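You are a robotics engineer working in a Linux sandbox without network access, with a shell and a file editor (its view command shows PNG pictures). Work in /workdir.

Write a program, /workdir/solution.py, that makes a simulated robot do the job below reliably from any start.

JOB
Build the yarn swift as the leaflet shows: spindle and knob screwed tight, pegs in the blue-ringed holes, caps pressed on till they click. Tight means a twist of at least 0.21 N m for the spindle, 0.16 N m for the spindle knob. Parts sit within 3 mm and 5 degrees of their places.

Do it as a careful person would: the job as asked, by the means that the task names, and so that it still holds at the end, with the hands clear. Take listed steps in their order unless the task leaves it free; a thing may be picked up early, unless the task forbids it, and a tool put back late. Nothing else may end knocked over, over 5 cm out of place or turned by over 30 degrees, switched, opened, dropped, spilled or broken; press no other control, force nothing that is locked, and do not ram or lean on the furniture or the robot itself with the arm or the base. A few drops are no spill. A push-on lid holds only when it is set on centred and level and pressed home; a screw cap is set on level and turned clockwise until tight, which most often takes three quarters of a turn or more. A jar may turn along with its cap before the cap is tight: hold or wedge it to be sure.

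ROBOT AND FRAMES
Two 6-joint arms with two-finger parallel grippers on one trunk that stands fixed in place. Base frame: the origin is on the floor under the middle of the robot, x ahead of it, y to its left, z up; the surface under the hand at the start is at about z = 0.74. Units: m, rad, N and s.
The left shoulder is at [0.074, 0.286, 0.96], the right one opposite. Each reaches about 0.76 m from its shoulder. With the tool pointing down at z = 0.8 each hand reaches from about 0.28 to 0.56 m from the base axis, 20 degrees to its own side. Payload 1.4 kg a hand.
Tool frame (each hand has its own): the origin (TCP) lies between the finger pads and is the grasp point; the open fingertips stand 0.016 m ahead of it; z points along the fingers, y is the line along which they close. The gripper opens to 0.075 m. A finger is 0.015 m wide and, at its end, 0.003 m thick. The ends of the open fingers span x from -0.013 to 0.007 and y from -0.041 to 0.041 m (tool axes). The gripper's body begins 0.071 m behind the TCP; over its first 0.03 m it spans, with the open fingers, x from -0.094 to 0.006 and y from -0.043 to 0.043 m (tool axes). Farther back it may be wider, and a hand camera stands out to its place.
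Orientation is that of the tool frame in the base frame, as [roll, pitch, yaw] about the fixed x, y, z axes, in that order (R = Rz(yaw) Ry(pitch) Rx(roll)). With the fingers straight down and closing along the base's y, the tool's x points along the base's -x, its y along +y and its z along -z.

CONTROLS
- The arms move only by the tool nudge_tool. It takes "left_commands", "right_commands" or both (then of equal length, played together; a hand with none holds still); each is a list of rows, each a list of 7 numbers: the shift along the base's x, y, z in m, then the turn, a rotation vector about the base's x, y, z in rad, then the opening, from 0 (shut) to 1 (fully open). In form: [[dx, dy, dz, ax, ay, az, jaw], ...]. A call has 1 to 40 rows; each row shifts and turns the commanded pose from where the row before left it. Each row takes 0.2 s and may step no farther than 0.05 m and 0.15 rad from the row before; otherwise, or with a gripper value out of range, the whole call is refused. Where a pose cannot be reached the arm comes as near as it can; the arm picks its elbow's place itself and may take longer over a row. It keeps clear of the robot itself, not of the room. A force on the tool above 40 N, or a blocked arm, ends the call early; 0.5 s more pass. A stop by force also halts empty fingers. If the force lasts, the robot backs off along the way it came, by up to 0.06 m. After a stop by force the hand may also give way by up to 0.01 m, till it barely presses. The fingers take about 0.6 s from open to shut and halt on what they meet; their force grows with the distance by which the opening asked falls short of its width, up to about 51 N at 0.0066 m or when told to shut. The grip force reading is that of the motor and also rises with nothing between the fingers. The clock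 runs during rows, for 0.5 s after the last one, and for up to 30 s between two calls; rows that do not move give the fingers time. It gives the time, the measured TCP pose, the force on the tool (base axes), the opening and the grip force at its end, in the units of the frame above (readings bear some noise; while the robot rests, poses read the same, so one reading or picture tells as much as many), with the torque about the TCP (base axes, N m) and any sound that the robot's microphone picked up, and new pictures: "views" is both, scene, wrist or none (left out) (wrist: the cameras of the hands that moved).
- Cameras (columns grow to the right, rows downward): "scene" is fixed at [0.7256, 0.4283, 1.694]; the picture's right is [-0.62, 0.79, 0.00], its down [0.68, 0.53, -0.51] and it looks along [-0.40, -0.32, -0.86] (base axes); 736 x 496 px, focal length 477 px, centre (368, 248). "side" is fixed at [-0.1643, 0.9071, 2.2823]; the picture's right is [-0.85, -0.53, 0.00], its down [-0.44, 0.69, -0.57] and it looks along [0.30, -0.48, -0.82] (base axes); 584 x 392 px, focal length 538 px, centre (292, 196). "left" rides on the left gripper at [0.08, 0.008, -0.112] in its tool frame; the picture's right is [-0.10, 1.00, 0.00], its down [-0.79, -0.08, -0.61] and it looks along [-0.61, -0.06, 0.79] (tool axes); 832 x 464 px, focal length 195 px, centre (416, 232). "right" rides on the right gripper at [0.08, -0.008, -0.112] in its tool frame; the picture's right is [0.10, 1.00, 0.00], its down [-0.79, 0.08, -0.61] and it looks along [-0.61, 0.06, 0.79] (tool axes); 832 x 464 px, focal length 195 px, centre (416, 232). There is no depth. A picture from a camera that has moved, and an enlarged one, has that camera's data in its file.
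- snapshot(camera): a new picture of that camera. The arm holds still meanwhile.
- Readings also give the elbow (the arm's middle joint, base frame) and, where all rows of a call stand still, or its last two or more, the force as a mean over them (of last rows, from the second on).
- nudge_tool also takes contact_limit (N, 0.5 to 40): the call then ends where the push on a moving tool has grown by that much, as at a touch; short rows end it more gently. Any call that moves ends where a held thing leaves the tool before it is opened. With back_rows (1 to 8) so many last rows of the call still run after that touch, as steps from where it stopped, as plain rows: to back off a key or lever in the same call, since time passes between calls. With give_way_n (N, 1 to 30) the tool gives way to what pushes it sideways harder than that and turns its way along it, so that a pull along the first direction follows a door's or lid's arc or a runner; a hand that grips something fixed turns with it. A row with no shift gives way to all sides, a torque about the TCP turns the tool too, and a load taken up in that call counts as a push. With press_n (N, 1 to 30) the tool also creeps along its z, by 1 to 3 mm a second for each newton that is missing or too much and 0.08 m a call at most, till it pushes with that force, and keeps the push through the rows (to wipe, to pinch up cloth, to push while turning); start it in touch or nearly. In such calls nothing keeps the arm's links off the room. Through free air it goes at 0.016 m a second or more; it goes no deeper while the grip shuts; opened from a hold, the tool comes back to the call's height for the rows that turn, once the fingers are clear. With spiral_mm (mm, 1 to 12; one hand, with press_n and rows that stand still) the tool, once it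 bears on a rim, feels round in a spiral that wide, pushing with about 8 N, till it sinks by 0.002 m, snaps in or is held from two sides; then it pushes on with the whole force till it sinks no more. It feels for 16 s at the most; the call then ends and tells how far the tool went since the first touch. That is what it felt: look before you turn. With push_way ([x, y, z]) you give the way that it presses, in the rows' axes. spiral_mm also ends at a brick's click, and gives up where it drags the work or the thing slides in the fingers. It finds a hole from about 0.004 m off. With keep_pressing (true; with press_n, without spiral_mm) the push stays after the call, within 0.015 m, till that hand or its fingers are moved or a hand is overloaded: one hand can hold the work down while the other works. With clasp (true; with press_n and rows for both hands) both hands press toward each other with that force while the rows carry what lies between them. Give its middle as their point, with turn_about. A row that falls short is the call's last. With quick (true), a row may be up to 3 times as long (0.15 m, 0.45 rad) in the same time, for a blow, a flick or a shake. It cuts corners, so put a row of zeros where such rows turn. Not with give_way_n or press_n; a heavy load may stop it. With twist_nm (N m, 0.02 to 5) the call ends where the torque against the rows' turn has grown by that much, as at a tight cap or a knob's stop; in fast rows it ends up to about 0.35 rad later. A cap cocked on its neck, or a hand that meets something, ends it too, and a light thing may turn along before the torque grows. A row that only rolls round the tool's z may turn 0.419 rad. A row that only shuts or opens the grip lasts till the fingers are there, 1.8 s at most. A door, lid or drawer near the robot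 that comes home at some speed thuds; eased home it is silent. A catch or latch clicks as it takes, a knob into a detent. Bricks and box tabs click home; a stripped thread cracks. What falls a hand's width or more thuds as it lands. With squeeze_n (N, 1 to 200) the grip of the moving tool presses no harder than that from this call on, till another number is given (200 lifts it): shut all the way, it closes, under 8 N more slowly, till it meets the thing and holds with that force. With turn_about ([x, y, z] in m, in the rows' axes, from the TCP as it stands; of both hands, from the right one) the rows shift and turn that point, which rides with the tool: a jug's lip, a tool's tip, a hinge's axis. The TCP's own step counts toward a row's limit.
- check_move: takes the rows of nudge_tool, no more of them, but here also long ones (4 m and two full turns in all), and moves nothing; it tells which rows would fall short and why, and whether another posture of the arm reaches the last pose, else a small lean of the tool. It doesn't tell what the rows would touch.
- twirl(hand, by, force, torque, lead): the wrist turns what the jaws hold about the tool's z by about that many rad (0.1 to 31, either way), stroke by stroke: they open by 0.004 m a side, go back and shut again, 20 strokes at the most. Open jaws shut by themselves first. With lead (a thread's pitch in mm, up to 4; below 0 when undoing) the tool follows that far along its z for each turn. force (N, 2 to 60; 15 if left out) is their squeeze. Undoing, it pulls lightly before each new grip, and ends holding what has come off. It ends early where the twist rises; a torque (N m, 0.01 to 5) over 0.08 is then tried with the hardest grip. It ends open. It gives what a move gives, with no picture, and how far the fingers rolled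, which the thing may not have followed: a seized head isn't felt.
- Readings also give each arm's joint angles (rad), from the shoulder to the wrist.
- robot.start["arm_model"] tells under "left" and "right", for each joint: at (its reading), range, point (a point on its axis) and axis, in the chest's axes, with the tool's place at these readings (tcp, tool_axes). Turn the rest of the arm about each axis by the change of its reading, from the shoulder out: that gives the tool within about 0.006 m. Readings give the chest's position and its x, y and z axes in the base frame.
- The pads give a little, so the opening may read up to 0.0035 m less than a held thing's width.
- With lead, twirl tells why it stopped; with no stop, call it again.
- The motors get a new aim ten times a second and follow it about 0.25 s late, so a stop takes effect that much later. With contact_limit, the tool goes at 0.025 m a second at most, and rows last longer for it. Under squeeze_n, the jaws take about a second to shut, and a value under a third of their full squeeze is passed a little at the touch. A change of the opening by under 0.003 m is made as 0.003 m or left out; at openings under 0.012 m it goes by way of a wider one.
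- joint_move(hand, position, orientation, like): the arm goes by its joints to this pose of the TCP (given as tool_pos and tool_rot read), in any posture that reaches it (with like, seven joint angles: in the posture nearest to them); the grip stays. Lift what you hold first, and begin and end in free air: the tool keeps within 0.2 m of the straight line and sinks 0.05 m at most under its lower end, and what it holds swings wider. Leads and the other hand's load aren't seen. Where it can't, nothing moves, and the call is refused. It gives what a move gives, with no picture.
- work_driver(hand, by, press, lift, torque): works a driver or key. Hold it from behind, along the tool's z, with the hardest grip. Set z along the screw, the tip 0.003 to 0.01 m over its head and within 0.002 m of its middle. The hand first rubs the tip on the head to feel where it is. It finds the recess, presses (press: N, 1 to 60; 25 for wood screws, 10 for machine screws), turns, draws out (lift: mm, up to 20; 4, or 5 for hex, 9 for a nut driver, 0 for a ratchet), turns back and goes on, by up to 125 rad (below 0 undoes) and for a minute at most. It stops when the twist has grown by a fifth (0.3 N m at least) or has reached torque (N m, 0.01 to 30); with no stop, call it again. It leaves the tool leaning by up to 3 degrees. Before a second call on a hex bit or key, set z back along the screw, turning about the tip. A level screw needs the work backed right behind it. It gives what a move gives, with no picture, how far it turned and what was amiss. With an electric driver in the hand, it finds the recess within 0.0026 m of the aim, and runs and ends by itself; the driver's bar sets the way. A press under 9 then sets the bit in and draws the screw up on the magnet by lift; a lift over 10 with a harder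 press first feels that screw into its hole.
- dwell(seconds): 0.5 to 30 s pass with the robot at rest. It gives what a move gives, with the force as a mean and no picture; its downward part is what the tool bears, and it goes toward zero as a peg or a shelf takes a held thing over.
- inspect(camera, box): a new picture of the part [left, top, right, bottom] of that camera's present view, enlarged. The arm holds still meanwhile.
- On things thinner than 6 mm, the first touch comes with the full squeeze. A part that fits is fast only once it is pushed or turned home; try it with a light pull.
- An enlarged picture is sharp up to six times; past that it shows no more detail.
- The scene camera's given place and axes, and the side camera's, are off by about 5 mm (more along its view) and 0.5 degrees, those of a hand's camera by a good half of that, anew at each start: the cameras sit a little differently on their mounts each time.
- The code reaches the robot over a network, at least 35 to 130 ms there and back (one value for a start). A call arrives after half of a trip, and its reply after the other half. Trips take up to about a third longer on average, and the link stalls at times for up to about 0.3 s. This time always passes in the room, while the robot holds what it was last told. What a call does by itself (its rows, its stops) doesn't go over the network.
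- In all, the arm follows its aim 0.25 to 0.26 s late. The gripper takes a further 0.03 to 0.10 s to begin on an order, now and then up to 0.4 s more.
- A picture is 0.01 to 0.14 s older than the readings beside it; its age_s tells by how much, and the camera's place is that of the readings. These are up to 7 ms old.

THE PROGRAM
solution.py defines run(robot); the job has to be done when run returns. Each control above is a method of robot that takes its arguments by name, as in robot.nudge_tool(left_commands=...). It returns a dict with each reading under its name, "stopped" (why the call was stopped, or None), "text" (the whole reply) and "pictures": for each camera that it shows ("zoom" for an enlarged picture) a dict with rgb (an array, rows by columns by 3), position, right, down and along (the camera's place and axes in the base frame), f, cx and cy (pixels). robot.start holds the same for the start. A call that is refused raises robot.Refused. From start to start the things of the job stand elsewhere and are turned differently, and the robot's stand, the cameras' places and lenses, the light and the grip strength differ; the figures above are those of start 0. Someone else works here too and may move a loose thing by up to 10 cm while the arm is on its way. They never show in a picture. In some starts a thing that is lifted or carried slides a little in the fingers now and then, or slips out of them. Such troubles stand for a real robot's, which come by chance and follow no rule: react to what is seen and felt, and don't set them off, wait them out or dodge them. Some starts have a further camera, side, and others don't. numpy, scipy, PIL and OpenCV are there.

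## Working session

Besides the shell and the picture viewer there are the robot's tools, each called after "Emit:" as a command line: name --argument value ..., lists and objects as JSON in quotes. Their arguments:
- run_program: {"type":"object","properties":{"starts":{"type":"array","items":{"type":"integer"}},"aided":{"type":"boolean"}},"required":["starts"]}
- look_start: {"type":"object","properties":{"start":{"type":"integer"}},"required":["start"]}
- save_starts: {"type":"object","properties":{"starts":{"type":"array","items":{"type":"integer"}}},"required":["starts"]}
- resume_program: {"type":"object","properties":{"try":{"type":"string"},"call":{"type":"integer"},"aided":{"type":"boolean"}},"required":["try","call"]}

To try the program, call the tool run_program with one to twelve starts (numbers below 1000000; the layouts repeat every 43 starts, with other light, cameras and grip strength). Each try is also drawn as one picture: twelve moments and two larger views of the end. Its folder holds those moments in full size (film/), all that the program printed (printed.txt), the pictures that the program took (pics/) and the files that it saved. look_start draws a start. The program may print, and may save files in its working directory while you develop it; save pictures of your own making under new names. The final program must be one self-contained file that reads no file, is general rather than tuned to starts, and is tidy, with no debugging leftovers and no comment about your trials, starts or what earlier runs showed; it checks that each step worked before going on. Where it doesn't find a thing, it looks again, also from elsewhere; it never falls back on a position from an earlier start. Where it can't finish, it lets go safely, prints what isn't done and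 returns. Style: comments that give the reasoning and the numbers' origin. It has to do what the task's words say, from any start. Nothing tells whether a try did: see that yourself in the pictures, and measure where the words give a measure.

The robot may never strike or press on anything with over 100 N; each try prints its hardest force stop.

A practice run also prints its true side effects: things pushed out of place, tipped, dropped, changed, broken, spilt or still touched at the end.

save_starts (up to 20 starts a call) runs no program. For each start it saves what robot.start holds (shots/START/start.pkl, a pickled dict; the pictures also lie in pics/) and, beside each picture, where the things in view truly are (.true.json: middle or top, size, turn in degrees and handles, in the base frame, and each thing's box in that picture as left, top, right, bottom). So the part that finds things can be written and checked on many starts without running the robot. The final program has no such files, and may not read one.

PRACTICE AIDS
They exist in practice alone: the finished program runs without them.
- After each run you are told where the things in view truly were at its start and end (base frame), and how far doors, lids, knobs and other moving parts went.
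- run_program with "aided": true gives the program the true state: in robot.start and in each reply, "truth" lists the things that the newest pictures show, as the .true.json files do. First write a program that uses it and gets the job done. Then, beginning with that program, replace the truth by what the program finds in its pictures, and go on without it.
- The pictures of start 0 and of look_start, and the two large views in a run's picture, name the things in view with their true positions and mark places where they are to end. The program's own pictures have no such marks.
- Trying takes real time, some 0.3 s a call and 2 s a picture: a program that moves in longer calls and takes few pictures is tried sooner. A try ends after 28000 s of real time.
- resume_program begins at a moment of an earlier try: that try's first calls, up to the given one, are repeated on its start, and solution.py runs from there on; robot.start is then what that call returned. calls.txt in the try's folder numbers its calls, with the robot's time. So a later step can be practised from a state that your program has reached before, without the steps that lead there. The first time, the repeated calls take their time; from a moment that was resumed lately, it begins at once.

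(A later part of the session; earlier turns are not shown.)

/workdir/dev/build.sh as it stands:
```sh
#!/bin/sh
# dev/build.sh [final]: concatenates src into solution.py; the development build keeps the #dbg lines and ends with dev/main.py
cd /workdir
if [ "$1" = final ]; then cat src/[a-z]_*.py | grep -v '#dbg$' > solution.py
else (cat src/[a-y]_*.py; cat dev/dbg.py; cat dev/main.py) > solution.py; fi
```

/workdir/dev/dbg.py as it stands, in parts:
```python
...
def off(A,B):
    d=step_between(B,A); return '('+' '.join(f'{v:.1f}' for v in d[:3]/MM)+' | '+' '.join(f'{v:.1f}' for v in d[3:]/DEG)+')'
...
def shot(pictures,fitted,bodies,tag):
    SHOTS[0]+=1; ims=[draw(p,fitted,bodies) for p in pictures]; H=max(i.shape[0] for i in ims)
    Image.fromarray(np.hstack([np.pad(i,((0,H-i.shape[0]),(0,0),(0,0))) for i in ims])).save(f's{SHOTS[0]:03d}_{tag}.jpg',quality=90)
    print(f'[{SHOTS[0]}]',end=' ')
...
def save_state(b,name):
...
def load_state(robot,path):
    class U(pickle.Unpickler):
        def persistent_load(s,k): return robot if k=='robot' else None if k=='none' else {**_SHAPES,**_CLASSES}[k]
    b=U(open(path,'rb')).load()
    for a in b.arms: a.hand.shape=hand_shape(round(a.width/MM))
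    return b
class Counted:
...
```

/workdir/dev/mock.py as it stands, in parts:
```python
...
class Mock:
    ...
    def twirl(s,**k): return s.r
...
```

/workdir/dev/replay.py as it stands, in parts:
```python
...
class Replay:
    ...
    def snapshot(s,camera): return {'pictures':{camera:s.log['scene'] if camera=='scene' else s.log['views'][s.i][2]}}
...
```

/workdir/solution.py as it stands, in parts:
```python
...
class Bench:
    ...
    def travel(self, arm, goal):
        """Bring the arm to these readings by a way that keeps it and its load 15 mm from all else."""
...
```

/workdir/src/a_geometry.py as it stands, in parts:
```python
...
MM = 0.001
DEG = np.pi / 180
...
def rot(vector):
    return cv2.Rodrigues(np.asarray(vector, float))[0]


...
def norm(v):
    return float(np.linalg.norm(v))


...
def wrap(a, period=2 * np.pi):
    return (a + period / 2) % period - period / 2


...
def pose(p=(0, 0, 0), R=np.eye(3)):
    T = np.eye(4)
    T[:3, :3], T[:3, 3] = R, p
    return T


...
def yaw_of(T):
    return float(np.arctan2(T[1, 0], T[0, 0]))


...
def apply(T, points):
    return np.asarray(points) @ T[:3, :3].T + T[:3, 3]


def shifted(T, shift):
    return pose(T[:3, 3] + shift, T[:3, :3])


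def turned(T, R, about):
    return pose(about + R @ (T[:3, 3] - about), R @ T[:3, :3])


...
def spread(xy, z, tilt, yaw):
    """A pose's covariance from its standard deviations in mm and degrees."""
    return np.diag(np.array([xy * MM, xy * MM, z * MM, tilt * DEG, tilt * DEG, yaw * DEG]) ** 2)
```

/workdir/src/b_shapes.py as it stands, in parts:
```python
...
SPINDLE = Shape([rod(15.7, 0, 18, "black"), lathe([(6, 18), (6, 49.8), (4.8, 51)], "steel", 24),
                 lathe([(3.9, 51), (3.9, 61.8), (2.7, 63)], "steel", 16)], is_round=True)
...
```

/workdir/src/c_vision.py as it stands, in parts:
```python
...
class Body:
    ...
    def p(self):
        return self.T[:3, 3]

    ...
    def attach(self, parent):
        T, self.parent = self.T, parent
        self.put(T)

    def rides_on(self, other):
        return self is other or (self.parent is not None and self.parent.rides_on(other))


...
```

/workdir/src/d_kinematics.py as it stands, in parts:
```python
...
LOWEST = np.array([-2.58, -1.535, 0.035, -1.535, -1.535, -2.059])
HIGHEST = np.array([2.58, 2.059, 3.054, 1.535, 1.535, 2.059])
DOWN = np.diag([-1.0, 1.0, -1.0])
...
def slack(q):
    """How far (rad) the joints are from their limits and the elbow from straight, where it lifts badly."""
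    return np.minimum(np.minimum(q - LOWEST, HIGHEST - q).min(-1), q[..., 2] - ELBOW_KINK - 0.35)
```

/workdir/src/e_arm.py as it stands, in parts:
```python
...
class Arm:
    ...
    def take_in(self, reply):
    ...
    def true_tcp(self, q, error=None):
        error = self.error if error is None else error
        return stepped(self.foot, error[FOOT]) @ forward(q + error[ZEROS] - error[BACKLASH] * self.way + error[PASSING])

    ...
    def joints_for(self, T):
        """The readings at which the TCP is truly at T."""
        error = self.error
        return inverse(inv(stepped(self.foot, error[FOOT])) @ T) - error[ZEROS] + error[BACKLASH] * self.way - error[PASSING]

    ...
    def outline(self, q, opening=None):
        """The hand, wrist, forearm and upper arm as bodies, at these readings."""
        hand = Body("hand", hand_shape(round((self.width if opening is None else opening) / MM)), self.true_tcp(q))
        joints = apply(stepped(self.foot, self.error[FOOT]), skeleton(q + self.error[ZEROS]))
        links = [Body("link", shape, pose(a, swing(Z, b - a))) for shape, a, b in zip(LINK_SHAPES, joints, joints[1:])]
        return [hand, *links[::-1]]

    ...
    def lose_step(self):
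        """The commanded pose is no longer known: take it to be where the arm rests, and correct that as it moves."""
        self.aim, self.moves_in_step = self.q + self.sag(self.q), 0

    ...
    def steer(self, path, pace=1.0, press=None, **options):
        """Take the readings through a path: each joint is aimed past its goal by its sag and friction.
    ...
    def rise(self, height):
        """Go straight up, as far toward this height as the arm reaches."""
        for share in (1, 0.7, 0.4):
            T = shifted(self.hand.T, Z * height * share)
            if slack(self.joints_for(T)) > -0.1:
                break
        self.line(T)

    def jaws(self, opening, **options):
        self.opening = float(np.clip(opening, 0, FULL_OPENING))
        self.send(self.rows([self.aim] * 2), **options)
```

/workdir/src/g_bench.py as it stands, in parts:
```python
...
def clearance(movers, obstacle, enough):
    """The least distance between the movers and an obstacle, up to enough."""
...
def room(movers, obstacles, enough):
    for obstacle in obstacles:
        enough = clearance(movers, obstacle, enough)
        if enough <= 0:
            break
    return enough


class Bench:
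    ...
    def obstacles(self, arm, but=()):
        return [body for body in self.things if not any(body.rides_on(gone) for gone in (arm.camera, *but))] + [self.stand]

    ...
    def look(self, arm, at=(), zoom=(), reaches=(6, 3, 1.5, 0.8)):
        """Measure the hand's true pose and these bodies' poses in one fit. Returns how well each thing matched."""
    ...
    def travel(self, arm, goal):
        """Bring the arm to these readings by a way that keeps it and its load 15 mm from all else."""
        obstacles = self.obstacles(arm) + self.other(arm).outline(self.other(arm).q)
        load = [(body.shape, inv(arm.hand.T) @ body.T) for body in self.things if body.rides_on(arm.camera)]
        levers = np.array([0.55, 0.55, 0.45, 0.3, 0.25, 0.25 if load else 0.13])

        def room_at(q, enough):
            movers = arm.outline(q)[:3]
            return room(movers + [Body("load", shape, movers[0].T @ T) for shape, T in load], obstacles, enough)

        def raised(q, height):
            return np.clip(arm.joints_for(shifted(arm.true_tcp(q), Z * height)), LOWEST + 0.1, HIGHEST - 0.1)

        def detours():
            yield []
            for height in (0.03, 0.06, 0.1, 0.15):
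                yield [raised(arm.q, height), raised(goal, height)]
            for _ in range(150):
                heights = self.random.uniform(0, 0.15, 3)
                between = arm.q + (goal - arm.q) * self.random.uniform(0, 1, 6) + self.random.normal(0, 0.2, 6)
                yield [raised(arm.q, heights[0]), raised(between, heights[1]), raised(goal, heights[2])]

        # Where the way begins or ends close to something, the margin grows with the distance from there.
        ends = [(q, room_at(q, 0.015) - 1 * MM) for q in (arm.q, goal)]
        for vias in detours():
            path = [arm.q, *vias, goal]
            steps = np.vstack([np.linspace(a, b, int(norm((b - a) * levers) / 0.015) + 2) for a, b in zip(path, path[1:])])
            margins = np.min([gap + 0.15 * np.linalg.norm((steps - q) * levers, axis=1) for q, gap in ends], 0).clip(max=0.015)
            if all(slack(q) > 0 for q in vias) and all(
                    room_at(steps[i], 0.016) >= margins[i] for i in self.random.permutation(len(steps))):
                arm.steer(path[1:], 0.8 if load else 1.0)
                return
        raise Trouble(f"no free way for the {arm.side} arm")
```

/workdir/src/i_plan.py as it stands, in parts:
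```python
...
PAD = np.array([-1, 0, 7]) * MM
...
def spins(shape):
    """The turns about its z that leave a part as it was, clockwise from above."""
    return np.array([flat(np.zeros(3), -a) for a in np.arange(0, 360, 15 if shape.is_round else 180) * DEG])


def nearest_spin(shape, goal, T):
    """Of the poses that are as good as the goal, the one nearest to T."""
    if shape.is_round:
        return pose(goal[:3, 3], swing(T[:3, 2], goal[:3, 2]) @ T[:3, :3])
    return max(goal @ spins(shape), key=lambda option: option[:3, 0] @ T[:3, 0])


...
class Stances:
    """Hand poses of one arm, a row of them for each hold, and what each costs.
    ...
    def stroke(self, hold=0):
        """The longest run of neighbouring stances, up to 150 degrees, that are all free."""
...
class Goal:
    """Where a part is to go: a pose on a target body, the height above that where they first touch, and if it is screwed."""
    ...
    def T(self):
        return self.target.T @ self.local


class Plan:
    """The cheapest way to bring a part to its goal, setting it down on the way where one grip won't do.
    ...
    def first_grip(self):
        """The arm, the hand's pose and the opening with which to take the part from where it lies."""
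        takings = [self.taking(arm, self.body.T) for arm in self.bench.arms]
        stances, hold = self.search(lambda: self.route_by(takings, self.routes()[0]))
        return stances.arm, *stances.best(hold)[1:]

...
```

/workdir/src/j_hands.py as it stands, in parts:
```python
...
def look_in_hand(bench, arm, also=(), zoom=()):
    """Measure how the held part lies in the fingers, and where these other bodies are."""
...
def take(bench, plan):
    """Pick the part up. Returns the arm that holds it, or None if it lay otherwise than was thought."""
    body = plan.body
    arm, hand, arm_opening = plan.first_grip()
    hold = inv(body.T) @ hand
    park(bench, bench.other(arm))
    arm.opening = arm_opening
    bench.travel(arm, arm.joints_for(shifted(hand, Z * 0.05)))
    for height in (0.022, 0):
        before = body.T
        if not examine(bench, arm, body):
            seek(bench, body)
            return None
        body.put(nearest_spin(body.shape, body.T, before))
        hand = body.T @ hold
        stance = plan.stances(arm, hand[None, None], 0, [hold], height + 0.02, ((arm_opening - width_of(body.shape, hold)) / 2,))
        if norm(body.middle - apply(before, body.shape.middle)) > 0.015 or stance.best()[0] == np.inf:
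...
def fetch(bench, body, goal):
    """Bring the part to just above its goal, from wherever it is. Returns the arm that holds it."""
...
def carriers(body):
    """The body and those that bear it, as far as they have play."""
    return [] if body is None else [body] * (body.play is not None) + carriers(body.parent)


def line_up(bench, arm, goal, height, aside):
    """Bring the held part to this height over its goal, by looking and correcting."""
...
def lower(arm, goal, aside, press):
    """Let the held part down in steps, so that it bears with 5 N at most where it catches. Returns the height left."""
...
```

```bash
cd /workdir; python - <<'E'
def sub(f,a,b):
    s=open(f).read(); assert s.count(a)==1,(f,a,s.count(a)); open(f,'w').write(s.replace(a,b))
sub('src/j_hands.py',"    arm.opening = arm_opening\n","    arm.opening = arm_opening\n    mark(bench, 'take')  #dbg\n")
E
cat >> dev/dbg.py <<'E'
import traceback
def here(): return int(os.path.basename(os.getcwd()).split('start')[1])
def resumed(robot,run,name):
    b=load_state(Counted(robot),f'/workdir/runs/{run}_start{here()}/{name}.pkl')
    b.robot.n=getattr(b,'ncalls',0); return b
def mark(b,name):
    b.ncalls=b.robot.n
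    if name=='take': return save_state(b,f'take{b.ncalls}')
    save_state(b,name); print(f'== {name} call {b.robot.n} t {max(a.reply["clock"] for a in b.arms):.0f} cpu {time.process_time():.0f}')
def guarded(b,f):
    try: f(b,b.kit)
    except Exception as e:
        tb=traceback.extract_tb(e.__traceback__); print('CRASH',repr(e),' < '.join(f'{t.name}:{t.lineno}' for t in tb[::-1][:6])); mark(b,'crash')
E
cat > dev/main.py <<'E'
def insert0(bench,arm,goal,press=4):
    for attempt in range(5):
        line_up(bench,arm,goal,goal.entry+0.005,np.zeros(3))
        left=lower(arm,goal,np.zeros(3),press)
        look_in_hand(bench,arm,carriers(goal.target),[goal.T[:3,3]])
        print('left',round(left/MM,1),'seen',off(arm.held.T,nearest_spin(arm.held.shape,goal.T,arm.held.T)))
        if left<0.003 or goal.screwed: return
        arm.rise(goal.entry+0.005-left)
def go(b,k):
    goal=Goal(k.pale_foot,pose([0,0,.024]),.014,True)
    arm=fetch(b,k.spindle,goal); mark(b,'sphover'); insert0(b,arm,goal,2); mark(b,'spon')
def run(robot):
    b=resumed(robot,'013','df'); b.robot.n=93
    guarded(b,go)
E
dev/build.sh
```

```text
(no output)
```

Emit:
resume_program --try "013_start14" --call 93

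```text
start 14: the program ran to its end; ended at 171 s after 20 calls; force stops 0; side effects: none; picture: runs/014_start14/film.png
truly, at the start (base frame, m): pale swift foot middle [0.415, -0.06, 0.759], turned -90.0 degrees; dark swift foot middle [0.42, 0.275, 0.768], turned 0.0 degrees; nylon bush middle [0.266, -0.376, 0.754], turned -106.0 degrees; pale swift arm middle [0.445, 0.368, 0.766], turned -178.0 degrees; dark swift arm middle [0.42, 0.203, 0.766], turned 0.0 degrees; skein peg middle [0.49, -0.32, 0.808], turned -90.0 degrees; skein peg middle [0.49, -0.37, 0.808], turned -90.0 degrees; skein peg middle [0.49, -0.42, 0.808], turned -90.0 degrees; skein peg middle [0.49, -0.47, 0.808], turned -90.0 degrees; spindle middle [0.341, -0.555, 0.752], turned -124.0 degrees; spindle knob middle [0.246, -0.457, 0.759], turned -159.0 degrees; peg cap middle [0.42, -0.325, 0.758], turned -90.0 degrees; peg cap middle [0.42, -0.39, 0.758], turned -90.0 degrees; peg cap middle [0.48, -0.542, 0.75], turned -78.0 degrees; peg cap middle [0.366, -0.392, 0.758], turned -43.0 degrees; peg rack middle [0.38, -0.395, 0.752], turned -90.0 degrees
truly, at the end (base frame, m): pale swift foot middle [0.374, -0.034, 0.759], turned -91.0 degrees; dark swift foot middle [0.373, -0.034, 0.752], turned -1.0 degrees; nylon bush middle [0.266, -0.376, 0.754], turned -106.0 degrees; pale swift arm middle [0.445, 0.368, 0.766], turned -178.0 degrees; dark swift arm middle [0.42, 0.203, 0.766], turned 0.0 degrees; skein peg middle [0.49, -0.32, 0.808], turned -90.0 degrees; skein peg middle [0.49, -0.37, 0.808], turned -90.0 degrees; skein peg middle [0.49, -0.42, 0.808], turned -90.0 degrees; skein peg middle [0.49, -0.47, 0.808], turned -90.0 degrees; spindle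 middle [0.31, -0.595, 0.771], turned 177.0 degrees; spindle knob middle [0.246, -0.457, 0.759], turned -159.0 degrees; peg cap middle [0.42, -0.325, 0.758], turned -90.0 degrees; peg cap middle [0.42, -0.39, 0.758], turned -90.0 degrees; peg cap middle [0.48, -0.542, 0.75], turned -78.0 degrees; peg cap middle [0.366, -0.392, 0.758], turned -43.0 degrees; peg rack middle [0.38, -0.395, 0.752], turned -90.0 degrees
plan spindle 15.5 stops 20 [('r', 0, 12, -60, 3.8), ('r', 0, 12, -60, 2.9), ('r', 0, 10, 0, 1.8), ('r', 0, 10, 0, 1.1)]
examine spindle 0.78 (-0.2 0.1 -1.3 | -2.9 0.5 1.2) tilt 102
[1] examine spindle 0.82 (-0.2 -0.3 0.0 | -1.1 0.3 0.3) tilt 101
[2] at grip (0.1 0.1 0.6 | 0.1 0.2 -0.1) width 30.9
in hand (-0.5 -1.0 0.4 | 4.7 0.4 0.1) spindle 0.60/185
[3] plan spindle 8.9 stops 20 [('r', 0, 10, -165, 3.0), ('r', 0, 10, 0, 1.8), ('r', 0, 10, 0, 1.1)]
in hand (-0.4 0.3 0.1 | -1.9 -0.1 -0.3) spindle 0.80/59
[4] set down (-0.1 1.0 1.0 | 0.1 0.2 0.0)
plan spindle 5.9 stops 20 [('r', 0, 10, 0, 1.8), ('r', 0, 10, 0, 1.1)]
CRASH Trouble('no free way for the right arm') travel:1043 < take:1451 < fetch:1512 < go:1671 < guarded:1658
== crash call 113 t 171 cpu 17
```

```bash
cd /workdir; cat > /tmp/a.py <<'E'
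exec(open('/workdir/dev/lib.py').read())
b=load_state(None,'/workdir/runs/014_start14/crash.pkl'); k=b.kit; arm=b.right
print(arm.q/DEG, arm.hand.p, arm.hand.axis, arm.width, arm.opening, slack(arm.q)); print(k.spindle.p,k.spindle.axis)
goal=Goal(k.pale_foot,pose([0,0,.024]),.014,True)
a,hand,op=Plan(b,k.spindle,goal).first_grip(); q=a.joints_for(shifted(hand,Z*.05)); print(q/DEG,slack(q),op)
obs=b.obstacles(arm)
for name,qq in(('start',arm.q),('goal',q)):
    for h in(0,.03,.06,.1,.15):
        r=np.clip(arm.joints_for(shifted(arm.true_tcp(qq), Z * h)), LOWEST + 0.1, HIGHEST - 0.1)
        print(name,h,round(slack(r),2),[(o.name,round(clearance(arm.outline(r)[:3],o,.03)*1000)) for o in obs if clearance(arm.outline(r)[:3],o,.03)<.03])
E
OMP_NUM_THREADS=1 python /tmp/a.py
```

```text
[-61.6   18.03 129.69  -0.92 -37.62 -40.29] [ 0.31 -0.59  0.83] [ 0.75 -0.09 -0.65] 0.041 0.045399999999999996 0.7904364067430798
[ 0.31 -0.59  0.74] [-0.  0.  1.]
plan spindle 5.9 stops 0 [('r', 0, 10, 0, 1.8), ('r', 0, 10, 0, 1.1)]
[-49.58  43.88  82.95  53.38   0.87   5.57] 0.6034295688269462 0.045399999999999996
start 0 0.79 [('spindle', 15)]
start 0.03 0.83 []
start 0.06 0.88 []
start 0.1 0.88 []
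start 0.15 0.88 []
goal 0 0.6 [('spindle', 14)]
goal 0.03 0.51 [('spindle', 20)]
goal 0.06 0.41 []
goal 0.1 0.27 []
goal 0.15 0.1 []
```

```bash
cd /workdir; cat >> /tmp/a.py <<'E'
obs+=b.left.outline(b.left.q)
for h in(.03,.06,.1):
    R=[np.clip(arm.joints_for(shifted(arm.true_tcp(qq), Z * h)), LOWEST + 0.1, HIGHEST - 0.1) for qq in (arm.q,q)]
    path=[arm.q,*R,q]
    for a_,b_ in zip(path,path[1:]):
        print(h,[round(room(arm.outline(s)[:3],obs,.03)*1000) for s in np.linspace(a_,b_,10)], arm.true_tcp((a_+b_)/2)[:3,3])
E
OMP_NUM_THREADS=1 python /tmp/a.py | tail -9
```

```text
0.03 [15, 15, 16, 18, 20, 23, 25, 28, 30, 30] [ 0.31 -0.59  0.84]
0.03 [30, 26, 21, 17, 16, 15, 15, 16, 18, 20] [ 0.31 -0.6   0.84]
0.03 [20, 18, 17, 17, 17, 16, 15, 15, 15, 14] [ 0.31 -0.59  0.82]
0.06 [15, 17, 20, 25, 30, 30, 30, 30, 30, 30] [ 0.31 -0.59  0.86]
0.06 [30, 30, 30, 30, 30, 30, 30, 30, 30, 30] [ 0.31 -0.6   0.87]
0.06 [30, 30, 30, 30, 23, 17, 17, 16, 15, 14] [ 0.31 -0.59  0.84]
0.1 [15, 19, 27, 30, 30, 30, 30, 30, 30, 30] [ 0.31 -0.59  0.88]
0.1 [30, 30, 30, 30, 30, 30, 30, 30, 30, 30] [ 0.31 -0.6   0.91]
0.1 [30, 30, 30, 30, 30, 30, 23, 16, 15, 14] [ 0.31 -0.59  0.86]
```

```bash
cd /workdir; cat >> /tmp/a.py <<'E'
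arm.steer=lambda *a,**k:print('steer',a)
b.travel(arm,q)
E
OMP_NUM_THREADS=1 python /tmp/a.py 2>&1| tail -4; sed -n 1445,1453p runs/014_start14/solution.py
```

```text
    ~~~~~~~~^^^^^^^
  File "/workdir/src/g_bench.py", line 106, in travel
    raise Trouble(f"no free way for the {arm.side} arm")
Trouble: no free way for the right arm
    body = plan.body
    arm, hand, arm_opening = plan.first_grip()
    hold = inv(body.T) @ hand
    park(bench, bench.other(arm))
    arm.opening = arm_opening
    mark(bench, 'take')  #dbg
    bench.travel(arm, arm.joints_for(shifted(hand, Z * 0.05)))
    for height in (0.022, 0):
        before = body.T
```

```bash
cd /workdir; cat > /tmp/b.py <<'E'
exec(open('/tmp/a.py').read().split("obs=b.obs")[0])
print([x.name for x in b.things if x.rides_on(arm.camera)], [(x.name,x.parent and x.parent.name) for x in b.things if x.parent])
obs=b.obstacles(arm)+b.left.outline(b.left.q)
for h in (.06,):
    R=[np.clip(arm.joints_for(shifted(arm.true_tcp(qq), Z * h)), LOWEST + 0.1, HIGHEST - 0.1) for qq in (arm.q,q)]
    path=[arm.q,*R,q]; levers = np.array([0.55, 0.55, 0.45, 0.3, 0.25, 0.13])
    steps = np.vstack([np.linspace(a, c, int(norm((c - a) * levers) / 0.015) + 2) for a, c in zip(path, path[1:])])
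    ends = [(qq, room(arm.outline(qq)[:3],obs, 0.015) - 1 * MM) for qq in (arm.q, q)]
    margins = np.min([gap + 0.15 * np.linalg.norm((steps - qq) * levers, axis=1) for qq, gap in ends], 0).clip(max=0.015)
    print(margins*1000); print(np.array([room(arm.outline(s)[:3],obs,.016) for s in steps])*1000)
E
OMP_NUM_THREADS=1 python /tmp/b.py 2>&1| tail -6
```

```text
[14.   15.   15.   15.   15.   15.   15.   15.   15.   15.   15.   15.   15.   15.   15.   15.   15.   15.   15.   15.   15.   15.   15.   15.   15.   15.   15.   15.
 15.   15.   15.   15.   15.   15.   15.   15.   15.   15.   15.   15.   15.   15.   15.   15.   15.   15.   15.   15.   15.   15.   15.   15.   15.   15.   15.   15.
 15.   13.46]
[15.15 16.   16.   16.   16.   16.   16.   16.   16.   16.   16.   16.   16.   16.   16.   16.   16.   16.   16.   16.   16.   16.   16.   16.   16.   16.   16.   16.
 16.   16.   16.   16.   16.   16.   16.   16.   16.   16.   16.   16.   16.   16.   16.   16.   16.   16.   16.   16.   16.   16.   16.   16.   16.   16.   16.   16.
 14.59 14.46]
```

```bash
cd /workdir; python - <<'E'
def sub(f,a,b):
    s=open(f).read(); assert s.count(a)==1,(f,a,s.count(a)); open(f,'w').write(s.replace(a,b))
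f='src/g_bench.py'
sub(f,'''        """Bring the arm to these readings by a way that keeps it and its load 15 mm from all else."""''','''        """Bring the arm to these readings by a way that keeps it and its load 15 mm from all else, or 5 mm at a pinch."""''')
sub(f,'''            yield []
            for height in (0.03, 0.06, 0.1, 0.15):
                yield [raised(arm.q, height), raised(goal, height)]
            for _ in range(150):
                heights = self.random.uniform(0, 0.15, 3)
                between = arm.q + (goal - arm.q) * self.random.uniform(0, 1, 6) + self.random.normal(0, 0.2, 6)
                yield [raised(arm.q, heights[0]), raised(between, heights[1]), raised(goal, heights[2])]

        # Where the way begins or ends close to something, the margin grows with the distance from there.
        ends = [(q, room_at(q, 0.015) - 1 * MM) for q in (arm.q, goal)]
        for vias in detours():
            path = [arm.q, *vias, goal]
            steps = np.vstack([np.linspace(a, b, int(norm((b - a) * levers) / 0.015) + 2) for a, b in zip(path, path[1:])])
            margins = np.min([gap + 0.15 * np.linalg.norm((steps - q) * levers, axis=1) for q, gap in ends], 0).clip(max=0.015)
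            if all(slack(q) > 0 for q in vias) and all(
                    room_at(steps[i], 0.016) >= margins[i] for i in self.random.permutation(len(steps))):
                arm.steer(path[1:], 0.8 if load else 1.0)
                return
''','''            yield []
            for height in (0.03, 0.06, 0.1, 0.15):
                yield [raised(arm.q, height), raised(goal, height)]
            for _ in range(100):
                heights = self.random.uniform(0, 0.15, 3)
                between = arm.q + (goal - arm.q) * self.random.uniform(0, 1, 6) + self.random.normal(0, 0.2, 6)
                yield [raised(arm.q, heights[0]), raised(between, heights[1]), raised(goal, heights[2])]

        # Where the way begins or ends close to something, the margin starts from there and grows after 4 cm.
        ends = [(q, room_at(q, 0.015) - 2 * MM) for q in (arm.q, goal)]
        for margin, growth in ((0.015, 0.15), (0.009, 0.08), (0.005, 0.03)):
            for vias in detours():
                path = [arm.q, *vias, goal]
                steps = np.vstack([np.linspace(a, b, int(norm((b - a) * levers) / 0.015) + 2) for a, b in zip(path, path[1:])])
                margins = np.min([gap + growth * (np.linalg.norm((steps - q) * levers, axis=1) - 0.04).clip(0) for q, gap in ends], 0)
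                if all(slack(q) > 0 for q in vias) and all(
                        room_at(steps[i], 0.016) >= min(margins[i], margin) for i in self.random.permutation(len(steps))):
                    arm.steer(path[1:], 0.8 if load else 1.0)
                    return
''')
E
sed -i "s/b=resumed(robot,'013','df'); b.robot.n=93/b=resumed(robot,'014','crash')/" dev/main.py; dev/build.sh
```

```text
(no output)
```

Emit:
resume_program --try "014_start14" --call 113

```text
start 14: the program ran to its end; ended at 196 s after 24 calls; force stops 0; side effects: sw spindle is still touched; picture: runs/015_start14/film.png
truly, at the start (base frame, m): pale swift foot middle [0.415, -0.06, 0.759], turned -90.0 degrees; dark swift foot middle [0.42, 0.275, 0.768], turned 0.0 degrees; nylon bush middle [0.266, -0.376, 0.754], turned -106.0 degrees; pale swift arm middle [0.445, 0.368, 0.766], turned -178.0 degrees; dark swift arm middle [0.42, 0.203, 0.766], turned 0.0 degrees; skein peg middle [0.49, -0.32, 0.808], turned -90.0 degrees; skein peg middle [0.49, -0.37, 0.808], turned -90.0 degrees; skein peg middle [0.49, -0.42, 0.808], turned -90.0 degrees; skein peg middle [0.49, -0.47, 0.808], turned -90.0 degrees; spindle middle [0.341, -0.555, 0.752], turned -124.0 degrees; spindle knob middle [0.246, -0.457, 0.759], turned -159.0 degrees; peg cap middle [0.42, -0.325, 0.758], turned -90.0 degrees; peg cap middle [0.42, -0.39, 0.758], turned -90.0 degrees; peg cap middle [0.48, -0.542, 0.75], turned -78.0 degrees; peg cap middle [0.366, -0.392, 0.758], turned -43.0 degrees; peg rack middle [0.38, -0.395, 0.752], turned -90.0 degrees
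truly, at the end (base frame, m): pale swift foot middle [0.374, -0.034, 0.759], turned -91.0 degrees; dark swift foot middle [0.373, -0.034, 0.752], turned -1.0 degrees; nylon bush middle [0.266, -0.376, 0.754], turned -106.0 degrees; pale swift arm middle [0.445, 0.368, 0.766], turned -178.0 degrees; dark swift arm middle [0.42, 0.203, 0.766], turned 0.0 degrees; skein peg middle [0.49, -0.32, 0.808], turned -90.0 degrees; skein peg middle [0.49, -0.37, 0.808], turned -90.0 degrees; skein peg middle [0.49, -0.42, 0.808], turned -90.0 degrees; skein peg middle [0.49, -0.47, 0.808], turned -90.0 degrees; spindle middle [0.374, -0.034, 0.803], turned -14.0 degrees; spindle knob middle [0.246, -0.457, 0.759], turned -159.0 degrees; peg cap middle [0.42, -0.325, 0.758], turned -90.0 degrees; peg cap middle [0.42, -0.39, 0.758], turned -90.0 degrees; peg cap middle [0.48, -0.542, 0.75], turned -78.0 degrees; peg cap middle [0.366, -0.392, 0.758], turned -43.0 degrees; bar rest middle [0.42, 0.275, 0.748], turned -90.0 degrees
plan spindle 5.9 stops 0 [('r', 0, 10, 0, 1.8), ('r', 0, 10, 0, 1.1)]
examine spindle 0.86 (-2.6 0.3 -0.5 | -0.0 -0.1 -0.1) tilt 0
[1] examine spindle 0.84 (-0.2 0.1 -0.0 | 0.1 -0.0 -0.0) tilt 0
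[2] at grip (-0.5 0.5 1.3 | -0.1 -0.1 -0.1) width 30.6
in hand (-0.2 0.4 1.2 | 0.7 0.1 0.1) spindle 0.90/223
[3] plan spindle 1.1 stops 0 [('r', 0, 10, -165, 1.1)]
== sphover call 126 t 190 cpu 3
in hand (0.0 0.0 -0.5 | 0.0 0.0 0.0) spindle 0.82/181 pale foot 0.97/223
[4]    miss (1.0 1.2 12.3 | 0.4 0.0 0.0)
in hand (0.0 0.0 0.0 | -0.2 0.0 0.0) spindle 0.82/182 pale foot 0.96/195
[5]    miss (0.6 -1.2 -0.0 | 0.0 -0.1 -0.0)
   lower to 11: (-0.2 -0.1 10.8 | -0.0 -0.1 0.0) F [ 1. -0.  0.]
   lower to 3: (-0.2 0.0 7.1 | 0.0 -0.1 0.0) F [1. 3. 4.]
in hand (0.1 -0.1 -0.3 | 0.6 0.2 0.2) spindle 0.82/179 pale foot 0.98/180
[6] left 7.1 seen (0.0 -0.4 7.4 | -0.7 -0.2 -0.0)
== spon call 137 t 196 cpu 4
```

```bash
cd /workdir; cat > dev/main.py <<'E'
def go(b,k):
    arm=b.right; goal=Goal(k.pale_foot,pose([0,0,.024]),.014,True)
    print('q',arm.q/DEG)
    k.spindle.attach(None); arm.held=None; k.spindle.play=spread(1,4,1,1)
    for i in range(6):
        r=b.robot.twirl(hand='right',by=10,force=15,torque=0.35,lead=1.25)
        arm.take_in(r); arm.lose_step()
        print(r['text'][:100].replace('\n','|')); print('q',arm.q/DEG,'t',r['clock'],'w',arm.width,'hand-goal',(arm.hand.p-goal.T[:3,3])*1000)
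        m=b.look(arm,[k.pale_foot,k.spindle],[goal.T[:3,3]]); shot(b.pictures,b.things,b.things,'tw')
        print('spindle',off(k.spindle.T,nearest_spin(SPINDLE,goal.T,k.spindle.T)),'foot',k.pale_foot.p*1000,yaw_of(k.pale_foot.T)/DEG)
def run(robot):
    b=resumed(robot,'015','spon')
    guarded(b,go)
E
dev/build.sh
```

```text
(no output)
```

Emit:
resume_program --try "015_start14" --call 137

```text
start 14: the program ran to its end; ended at 579 s after 18 calls; force stops 0; side effects: none; picture: runs/016_start14/film.png
truly, at the start (base frame, m): pale swift foot middle [0.415, -0.06, 0.759], turned -90.0 degrees; dark swift foot middle [0.42, 0.275, 0.768], turned 0.0 degrees; nylon bush middle [0.266, -0.376, 0.754], turned -106.0 degrees; pale swift arm middle [0.445, 0.368, 0.766], turned -178.0 degrees; dark swift arm middle [0.42, 0.203, 0.766], turned 0.0 degrees; skein peg middle [0.49, -0.32, 0.808], turned -90.0 degrees; skein peg middle [0.49, -0.37, 0.808], turned -90.0 degrees; skein peg middle [0.49, -0.42, 0.808], turned -90.0 degrees; skein peg middle [0.49, -0.47, 0.808], turned -90.0 degrees; spindle middle [0.341, -0.555, 0.752], turned -124.0 degrees; spindle knob middle [0.246, -0.457, 0.759], turned -159.0 degrees; peg cap middle [0.42, -0.325, 0.758], turned -90.0 degrees; peg cap middle [0.42, -0.39, 0.758], turned -90.0 degrees; peg cap middle [0.48, -0.542, 0.75], turned -78.0 degrees; peg cap middle [0.366, -0.392, 0.758], turned -43.0 degrees; peg rack middle [0.38, -0.395, 0.752], turned -90.0 degrees
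truly, at the end (base frame, m): pale swift foot middle [0.386, -0.03, 0.759], turned -91.0 degrees; dark swift foot middle [0.386, -0.03, 0.752], turned -1.0 degrees; nylon bush middle [0.266, -0.376, 0.754], turned -106.0 degrees; pale swift arm middle [0.445, 0.368, 0.766], turned -178.0 degrees; dark swift arm middle [0.42, 0.203, 0.766], turned 0.0 degrees; skein peg middle [0.49, -0.32, 0.808], turned -90.0 degrees; skein peg middle [0.49, -0.37, 0.808], turned -90.0 degrees; skein peg middle [0.49, -0.42, 0.808], turned -90.0 degrees; skein peg middle [0.49, -0.47, 0.808], turned -90.0 degrees; spindle middle [0.386, -0.03, 0.802], turned 126.0 degrees; spindle knob middle [0.246, -0.457, 0.759], turned -159.0 degrees; peg cap middle [0.42, -0.325, 0.758], turned -90.0 degrees; peg cap middle [0.42, -0.39, 0.758], turned -90.0 degrees; peg cap middle [0.48, -0.542, 0.75], turned -78.0 degrees; peg cap middle [0.366, -0.392, 0.758], turned -43.0 degrees; bar rest middle [0.42, 0.275, 0.748], turned -90.0 degrees
q [ 45.54  43.16  88.88  47.8   -1.42 -67.89]
   ! twirl 138 None fingers rolled: 3.508|strokes: 4
clock: 258.2|left_tool_pos: [0.1662, 0.4635, 0.9869]|left_tool_rot: [-3.138, 0.143, -2.142]|left_for
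q [ 34.11  40.56  96.43  43.86  -2.04 110.94] t 258.2 w 0.0745 hand-goal [ 1.25  5.23 17.67]
[1] spindle (-0.1 0.1 6.8 | -0.2 0.0 -0.0) foot [373.21 -26.79 739.16] 89.10187831859791
   ! twirl 141 None fingers rolled: 0.052|strokes: 3
clock: 324.1|left_tool_pos: [0.1661, 0.4633, 0.987]|left_tool_rot: [-3.138, 0.143, -2.142]|left_forc
q [ 33.88  40.9   95.6   44.93  -2.42 117.33] t 324.1 w 0.0749 hand-goal [ 5.11  3.99 19.15]
[2] spindle (-1.5 0.8 8.9 | -0.6 0.6 -0.0) foot [377.06 -27.19 739.03] 88.99395657932067
   ! twirl 144 the arm has no room for the strokes fingers rolled: 0.052|strokes: 3|stopped: the arm has no room for the strokes
clock: 364.7|left_tool_pos: [0.1661, 0.4633, 0.9871]|left_tool_rot: [-3.138, 0.143, -2.142]|left_for
q [ 33.1   40.78  96.24  44.55  -2.63 117.63] t 364.7 w 0.0309 hand-goal [ 1.78 -0.79 17.71]
[3] spindle (-0.5 0.1 7.4 | -0.5 0.9 0.0) foot [378.82 -26.48 739.17] 89.14415486387018
   ! twirl 147 None fingers rolled: 0.349|strokes: 3
clock: 430.1|left_tool_pos: [0.1661, 0.4632, 0.9871]|left_tool_rot: [-3.138, 0.143, -2.142]|left_for
q [31.89 44.59 89.5  47.43 -3.22 88.1 ] t 430.1 w 0.075 hand-goal [ 0.93 -4.73 17.38]
[4] spindle (-0.0 -0.0 6.2 | 0.3 0.1 0.0) foot [379.98 -25.6  739.85] 88.77205520222154
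   ! twirl 150 None fingers rolled: 0.052|strokes: 3
clock: 501.9|left_tool_pos: [0.1661, 0.4632, 0.9871]|left_tool_rot: [-3.138, 0.143, -2.142]|left_for
q [ 32.27  40.63  94.99  43.27  -2.75 102.41] t 501.9 w 0.075 hand-goal [ 4.28 -2.94 23.43]
[5] spindle (-0.0 0.2 7.0 | 0.5 -0.2 0.0) foot [382.44 -25.12 739.6 ] 89.1667201327924
   ! twirl 153 None fingers rolled: 0.052|strokes: 3
clock: 579.2|left_tool_pos: [0.1662, 0.4632, 0.9871]|left_tool_rot: [-3.136, 0.143, -2.142]|left_for
q [ 32.36  39.2   97.5   42.61  -3.26 117.48] t 579.2 w 0.075 hand-goal [ 3.65 -3.43 24.3 ]
[6] spindle (0.2 0.4 6.6 | 0.6 -0.4 0.0) foot [383.1  -25.58 739.25] 88.91984378129132
```

```bash
cd /workdir
cat > dev/main.py <<'E'
def twist(arm):
    return float(-np.array(arm.reply[arm.side+'_ft_torque'])[2])
def go(b,k):
    arm=b.right; body=k.spindle; goal=Goal(k.pale_foot,pose([0,0,.024]),.014,True)
    hold=pose(Z*.012,DOWN)@pose(-PAD); height=.0074
    def stances():
        return Stances(arm,(shifted(goal.T,Z*height)@spins(SPINDLE)@hold)[None],0,[.031],b.obstacles(arm,[body]),.01,(.006,))
    body.attach(k.pale_foot); arm.held=None; arm.jaws(.043)
    for n in range(22):
        st=stances(); run_=st.stroke()
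        poses=st.poses[0,run_]
        if n==0: print(run_,st.costs.round(1))
        arm.steer([arm.joints_for(T) for T in poses[::-1]] if n else [arm.joints_for(poses[0])])
        body.play=spread(.3,1.5,.3,1)
        if n%3==0:
            m=b.look(arm,[k.pale_foot,body],[goal.T[:3,3]]); height=body.p[2]-goal.T[2,3]
            print(f'h {height/MM:.2f} foot',k.pale_foot.p[:2]*1000,round(yaw_of(k.pale_foot.T)/DEG,1),'hand',off(arm.hand.T,poses[0]))
        arm.jaws(0); w=arm.width
        arm.steer([arm.joints_for(shifted(T,-Z*i*.00005)) for i,T in enumerate(poses)],.8,press=1,twist_nm=.15)
        done=wrap(yaw_of(poses[0])-yaw_of(arm.hand.T)-np.pi/2)+np.pi/2
        print(f'{n} w {w/MM:.1f} turned {done/DEG:.0f} lag {(arm.aim-arm.q)[5]/DEG:.2f} twist {twist(arm):.2f} F',arm.reply['right_force'],'t',arm.reply['clock'])
        height-=done/2/np.pi*.00125
        if arm.reply['stopped']: mark(b,'seat'); break
        arm.jaws(.043)
    r=b.robot.snapshot(camera='right'); print([t for t in r.get('truth',[]) if 'spindle'==t['name'] or 'pale swift foot'==t['name']])
def run(robot):
    b=resumed(robot,'015','spon')
    guarded(b,go)
E
dev/build.sh
```

```text
(no output)
```

Emit:
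resume_program --try "015_start14" --call 137 --aided true

```text
start 14: the program ran to its end; ended at 223 s after 11 calls; force stops 0; side effects: sw spindle is still touched; picture: runs/017_start14/film.png
truly, at the start (base frame, m): pale swift foot middle [0.415, -0.06, 0.759], turned -90.0 degrees; dark swift foot middle [0.42, 0.275, 0.768], turned 0.0 degrees; nylon bush middle [0.266, -0.376, 0.754], turned -106.0 degrees; pale swift arm middle [0.445, 0.368, 0.766], turned -178.0 degrees; dark swift arm middle [0.42, 0.203, 0.766], turned 0.0 degrees; skein peg middle [0.49, -0.32, 0.808], turned -90.0 degrees; skein peg middle [0.49, -0.37, 0.808], turned -90.0 degrees; skein peg middle [0.49, -0.42, 0.808], turned -90.0 degrees; skein peg middle [0.49, -0.47, 0.808], turned -90.0 degrees; spindle middle [0.341, -0.555, 0.752], turned -124.0 degrees; spindle knob middle [0.246, -0.457, 0.759], turned -159.0 degrees; peg cap middle [0.42, -0.325, 0.758], turned -90.0 degrees; peg cap middle [0.42, -0.39, 0.758], turned -90.0 degrees; peg cap middle [0.48, -0.542, 0.75], turned -78.0 degrees; peg cap middle [0.366, -0.392, 0.758], turned -43.0 degrees; peg rack middle [0.38, -0.395, 0.752], turned -90.0 degrees
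truly, at the end (base frame, m): pale swift foot middle [0.371, -0.033, 0.759], turned -95.0 degrees; dark swift foot middle [0.371, -0.033, 0.752], turned -4.0 degrees; nylon bush middle [0.266, -0.376, 0.754], turned -106.0 degrees; pale swift arm middle [0.445, 0.368, 0.766], turned -178.0 degrees; dark swift arm middle [0.42, 0.203, 0.766], turned 0.0 degrees; skein peg middle [0.49, -0.32, 0.808], turned -90.0 degrees; skein peg middle [0.49, -0.37, 0.808], turned -90.0 degrees; skein peg middle [0.49, -0.42, 0.808], turned -90.0 degrees; skein peg middle [0.49, -0.47, 0.808], turned -90.0 degrees; spindle middle [0.371, -0.033, 0.802], turned -174.0 degrees; spindle knob middle [0.246, -0.457, 0.759], turned -159.0 degrees; peg cap middle [0.42, -0.325, 0.758], turned -90.0 degrees; peg cap middle [0.42, -0.39, 0.758], turned -90.0 degrees; peg cap middle [0.48, -0.542, 0.75], turned -78.0 degrees; peg cap middle [0.366, -0.392, 0.758], turned -43.0 degrees; bar rest middle [0.42, 0.275, 0.748], turned -90.0 degrees
[np.int64(22), np.int64(23), np.int64(0), np.int64(1), np.int64(2), np.int64(3), np.int64(4), np.int64(5), np.int64(6), np.int64(7), np.int64(8)] [[0.3 0.3 0.3 0.3 0.3 0.3 0.3 0.4 0.4 0.5 0.7 2.1 inf inf inf inf inf inf inf inf 0.8 0.5 0.4 0.4]]
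h 7.51 foot [371.33 -27.48] 89.2 hand (-0.2 -2.9 -2.6 | -0.3 0.3 0.1)
0 w 30.2 turned 149 lag 0.69 twist -0.06 F [2.0, 1.8, -0.7] t 212.4
   ! nudge_tool 147 stopped in row 5 (right hand): the torque grew by the amount asked; the commanded pose is now the measured one stopped in row 5 (right hand): the torque grew by the amount asked; the commanded pose is now the measured one
1 w 30.3 turned 9 lag 0.00 twist -0.00 F [2.0, 2.8, 1.0] t 223.1
== seat call 147 t 223 cpu 2
[{'name': 'pale swift foot', 'centre': [0.371, -0.033, 0.759], 'size': [0.28, 0.04, 0.038], 'yaw': -95.0, 'tilt': 0, 'foot_top_z': [0.74, 0.778]}, {'name': 'spindle', 'centre': [0.371, -0.033, 0.802], 'size': [0.032, 0.032, 0.063], 'yaw': -174.0, 'tilt': 0, 'foot_top_z': [0.771, 0.834]}]
```

```bash
cd /workdir; ls runs/017_start14/pics runs/017_start14/film; cat runs/017_start14/calls.txt | tail -12 | cut -c1-200; ls runs/016_start14
```

```text
runs/017_start14/film:
00_196s.png
01_196s.png
02_196s.png
03_212s.png
04_212s.png
05_212s.png
06_212s.png
07_212s.png
08_212s.png
09_223s.png
10_223s.png
11_223s.png

runs/017_start14/pics:
164_zoom.json
164_zoom.png
167_right.json
167_right.png
168_zoom.json
168_zoom.png
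176_right.json
176_right.png
137 196.0 s inspect
138 197.2 s nudge_tool
139 198.2 s nudge_tool
140 198.3 s snapshot
141 198.4 s inspect
142 200.0 s nudge_tool
143 212.4 s nudge_tool
144 213.4 s nudge_tool
145 220.4 s nudge_tool
146 221.6 s nudge_tool
147 223.1 s nudge_tool
148 223.1 s snapshot
calls.txt
film
film.png
pics
printed.txt
s001_tw.jpg
s002_tw.jpg
s003_tw.jpg
s004_tw.jpg
s005_tw.jpg
s006_tw.jpg
solution.py
```

View /workdir/runs/016_start14/s006_tw.jpg

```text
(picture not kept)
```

```bash
cd /workdir; cat > dev/main.py <<'E'
def twist(arm):
    return float(-np.array(arm.reply[arm.side+'_ft_torque'])[2])
def tru(b,cam='right'):
    r=b.robot.snapshot(camera=cam); T={t['name']:t for t in r.get('truth',[])}
    s,f=T['spindle'],T['pale swift foot']
    return f"sp z {s['foot_top_z'][0]} yaw {s['yaw']} tilt {s['tilt']} foot {f['centre'][:2]} {f['yaw']}"
def go(b,k):
    arm=b.right; body=k.spindle
    H=arm.hand.T; c=apply(H,PAD)
    for i in range(26):
        T=turned(H,rot(-Z*i*5*DEG),c)
        arm.steer([arm.joints_for(T)],.3,press=12)
        print(f'{i*5} turned {wrap(yaw_of(H)-yaw_of(arm.hand.T))/DEG:.1f} lag {(arm.aim-arm.q)[5]/DEG:.2f} tw {twist(arm):.2f} F',arm.reply['right_force'],f'dz {(arm.hand.p[2]-H[2,3])/MM:.1f} w {arm.width/MM:.1f}',tru(b) if i%2==0 else '')
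def run(robot):
    b=resumed(robot,'017','seat')
    guarded(b,go)
E
dev/build.sh
```

```text
(no output)
```

Emit:
resume_program --try "017_start14" --call 147 --aided true

```text
start 14: the program ran to its end; ended at 255 s after 39 calls; force stops 0; side effects: sw spindle is still touched; picture: runs/018_start14/film.png
truly, at the start (base frame, m): pale swift foot middle [0.415, -0.06, 0.759], turned -90.0 degrees; dark swift foot middle [0.42, 0.275, 0.768], turned 0.0 degrees; nylon bush middle [0.266, -0.376, 0.754], turned -106.0 degrees; pale swift arm middle [0.445, 0.368, 0.766], turned -178.0 degrees; dark swift arm middle [0.42, 0.203, 0.766], turned 0.0 degrees; skein peg middle [0.49, -0.32, 0.808], turned -90.0 degrees; skein peg middle [0.49, -0.37, 0.808], turned -90.0 degrees; skein peg middle [0.49, -0.42, 0.808], turned -90.0 degrees; skein peg middle [0.49, -0.47, 0.808], turned -90.0 degrees; spindle middle [0.341, -0.555, 0.752], turned -124.0 degrees; spindle knob middle [0.246, -0.457, 0.759], turned -159.0 degrees; peg cap middle [0.42, -0.325, 0.758], turned -90.0 degrees; peg cap middle [0.42, -0.39, 0.758], turned -90.0 degrees; peg cap middle [0.48, -0.542, 0.75], turned -78.0 degrees; peg cap middle [0.366, -0.392, 0.758], turned -43.0 degrees; peg rack middle [0.38, -0.395, 0.752], turned -90.0 degrees
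truly, at the end (base frame, m): pale swift foot middle [0.371, -0.033, 0.759], turned -95.0 degrees; dark swift foot middle [0.371, -0.033, 0.752], turned -4.0 degrees; nylon bush middle [0.266, -0.376, 0.754], turned -106.0 degrees; pale swift arm middle [0.445, 0.368, 0.766], turned -178.0 degrees; dark swift arm middle [0.42, 0.203, 0.766], turned 0.0 degrees; skein peg middle [0.49, -0.32, 0.808], turned -90.0 degrees; skein peg middle [0.49, -0.37, 0.808], turned -90.0 degrees; skein peg middle [0.49, -0.42, 0.808], turned -90.0 degrees; skein peg middle [0.49, -0.47, 0.808], turned -90.0 degrees; spindle middle [0.371, -0.033, 0.802], turned 62.0 degrees; spindle knob middle [0.246, -0.457, 0.759], turned -159.0 degrees; peg cap middle [0.42, -0.325, 0.758], turned -90.0 degrees; peg cap middle [0.42, -0.39, 0.758], turned -90.0 degrees; peg cap middle [0.48, -0.542, 0.75], turned -78.0 degrees; peg cap middle [0.366, -0.392, 0.758], turned -43.0 degrees; bar rest middle [0.42, 0.275, 0.748], turned -90.0 degrees
0 turned 0.2 lag -0.18 tw 0.03 F [-0.9, 0.2, 11.2] dz -2.0 w 30.3 sp z 0.771 yaw -174.0 tilt 0 foot [0.371, -0.033] -95.0
5 turned 4.2 lag 0.99 tw -0.05 F [-2.1, -0.5, 11.7] dz -2.1 w 30.3 
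10 turned 9.3 lag 0.76 tw -0.07 F [-1.6, -2.2, 10.9] dz -2.1 w 30.3 sp z 0.771 yaw 177.0 tilt 0 foot [0.371, -0.033] -95.0
15 turned 14.7 lag 0.43 tw -0.11 F [-1.1, 0.5, 12.0] dz -2.1 w 30.3 
20 turned 19.7 lag 0.48 tw -0.01 F [-1.8, -2.4, 12.0] dz -2.2 w 30.3 sp z 0.771 yaw 166.0 tilt 0 foot [0.371, -0.033] -95.0
25 turned 24.4 lag 0.68 tw -0.07 F [-2.3, -1.2, 10.8] dz -2.1 w 30.3 
30 turned 29.5 lag 0.62 tw -0.08 F [-2.5, -1.2, 11.8] dz -2.3 w 30.3 sp z 0.771 yaw 156.0 tilt 0 foot [0.371, -0.033] -95.0
35 turned 34.4 lag 0.58 tw -0.07 F [-1.9, -1.0, 10.8] dz -2.2 w 30.3 
40 turned 39.3 lag 0.77 tw -0.08 F [-1.4, -1.8, 10.3] dz -2.3 w 30.3 sp z 0.771 yaw 147.0 tilt 0 foot [0.371, -0.033] -95.0
45 turned 44.4 lag 0.76 tw -0.08 F [-4.1, -1.2, 10.0] dz -2.1 w 30.3 
50 turned 49.3 lag 0.80 tw -0.07 F [-1.7, 0.0, 9.5] dz -1.8 w 30.3 sp z 0.771 yaw 137.0 tilt 0 foot [0.371, -0.033] -95.0
55 turned 54.6 lag 0.57 tw -0.03 F [-2.9, -1.1, 10.8] dz -2.1 w 30.3 
60 turned 59.7 lag 0.47 tw -0.05 F [1.7, 2.0, 11.3] dz -1.8 w 30.3 sp z 0.77 yaw 126.0 tilt 0 foot [0.371, -0.033] -95.0
65 turned 64.6 lag 0.49 tw -0.10 F [-5.8, -3.5, 9.3] dz -2.3 w 30.3 
70 turned 69.5 lag 0.61 tw -0.09 F [-3.5, -2.5, 8.9] dz -2.1 w 30.3 sp z 0.77 yaw 116.0 tilt 0 foot [0.371, -0.033] -95.0
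75 turned 74.3 lag 0.68 tw -0.07 F [-1.2, -0.6, 9.8] dz -2.0 w 30.3 
80 turned 79.7 lag 0.42 tw -0.05 F [2.3, 3.5, 10.4] dz -2.0 w 30.3 sp z 0.77 yaw 106.0 tilt 0 foot [0.371, -0.033] -95.0
85 turned 84.4 lag 0.69 tw -0.09 F [1.1, 1.4, 9.6] dz -2.1 w 30.3 
90 turned 89.2 lag 0.78 tw -0.06 F [0.2, 1.7, 10.9] dz -2.1 w 30.3 sp z 0.77 yaw 97.0 tilt 0 foot [0.371, -0.033] -95.0
95 turned 94.5 lag 0.49 tw -0.07 F [1.0, 3.1, 11.0] dz -2.2 w 30.3 
100 turned 99.4 lag 0.64 tw -0.06 F [-0.1, 0.8, 10.7] dz -2.3 w 30.3 sp z 0.77 yaw 86.0 tilt 0 foot [0.371, -0.033] -95.0
105 turned 104.1 lag 0.96 tw -0.08 F [1.1, 1.5, 11.0] dz -2.2 w 30.3 
110 turned 109.1 lag 1.00 tw -0.06 F [-0.1, 1.8, 11.2] dz -2.1 w 30.3 sp z 0.77 yaw 77.0 tilt 0 foot [0.371, -0.033] -95.0
115 turned 114.3 lag 0.71 tw -0.05 F [0.3, 1.4, 10.9] dz -2.4 w 30.3 
120 turned 119.4 lag 0.70 tw -0.05 F [3.0, 3.4, 9.9] dz -2.5 w 30.3 sp z 0.77 yaw 66.0 tilt 0 foot [0.371, -0.033] -95.0
125 turned 124.1 lag 0.90 tw -0.06 F [1.0, 2.9, 11.3] dz -2.6 w 30.3
```

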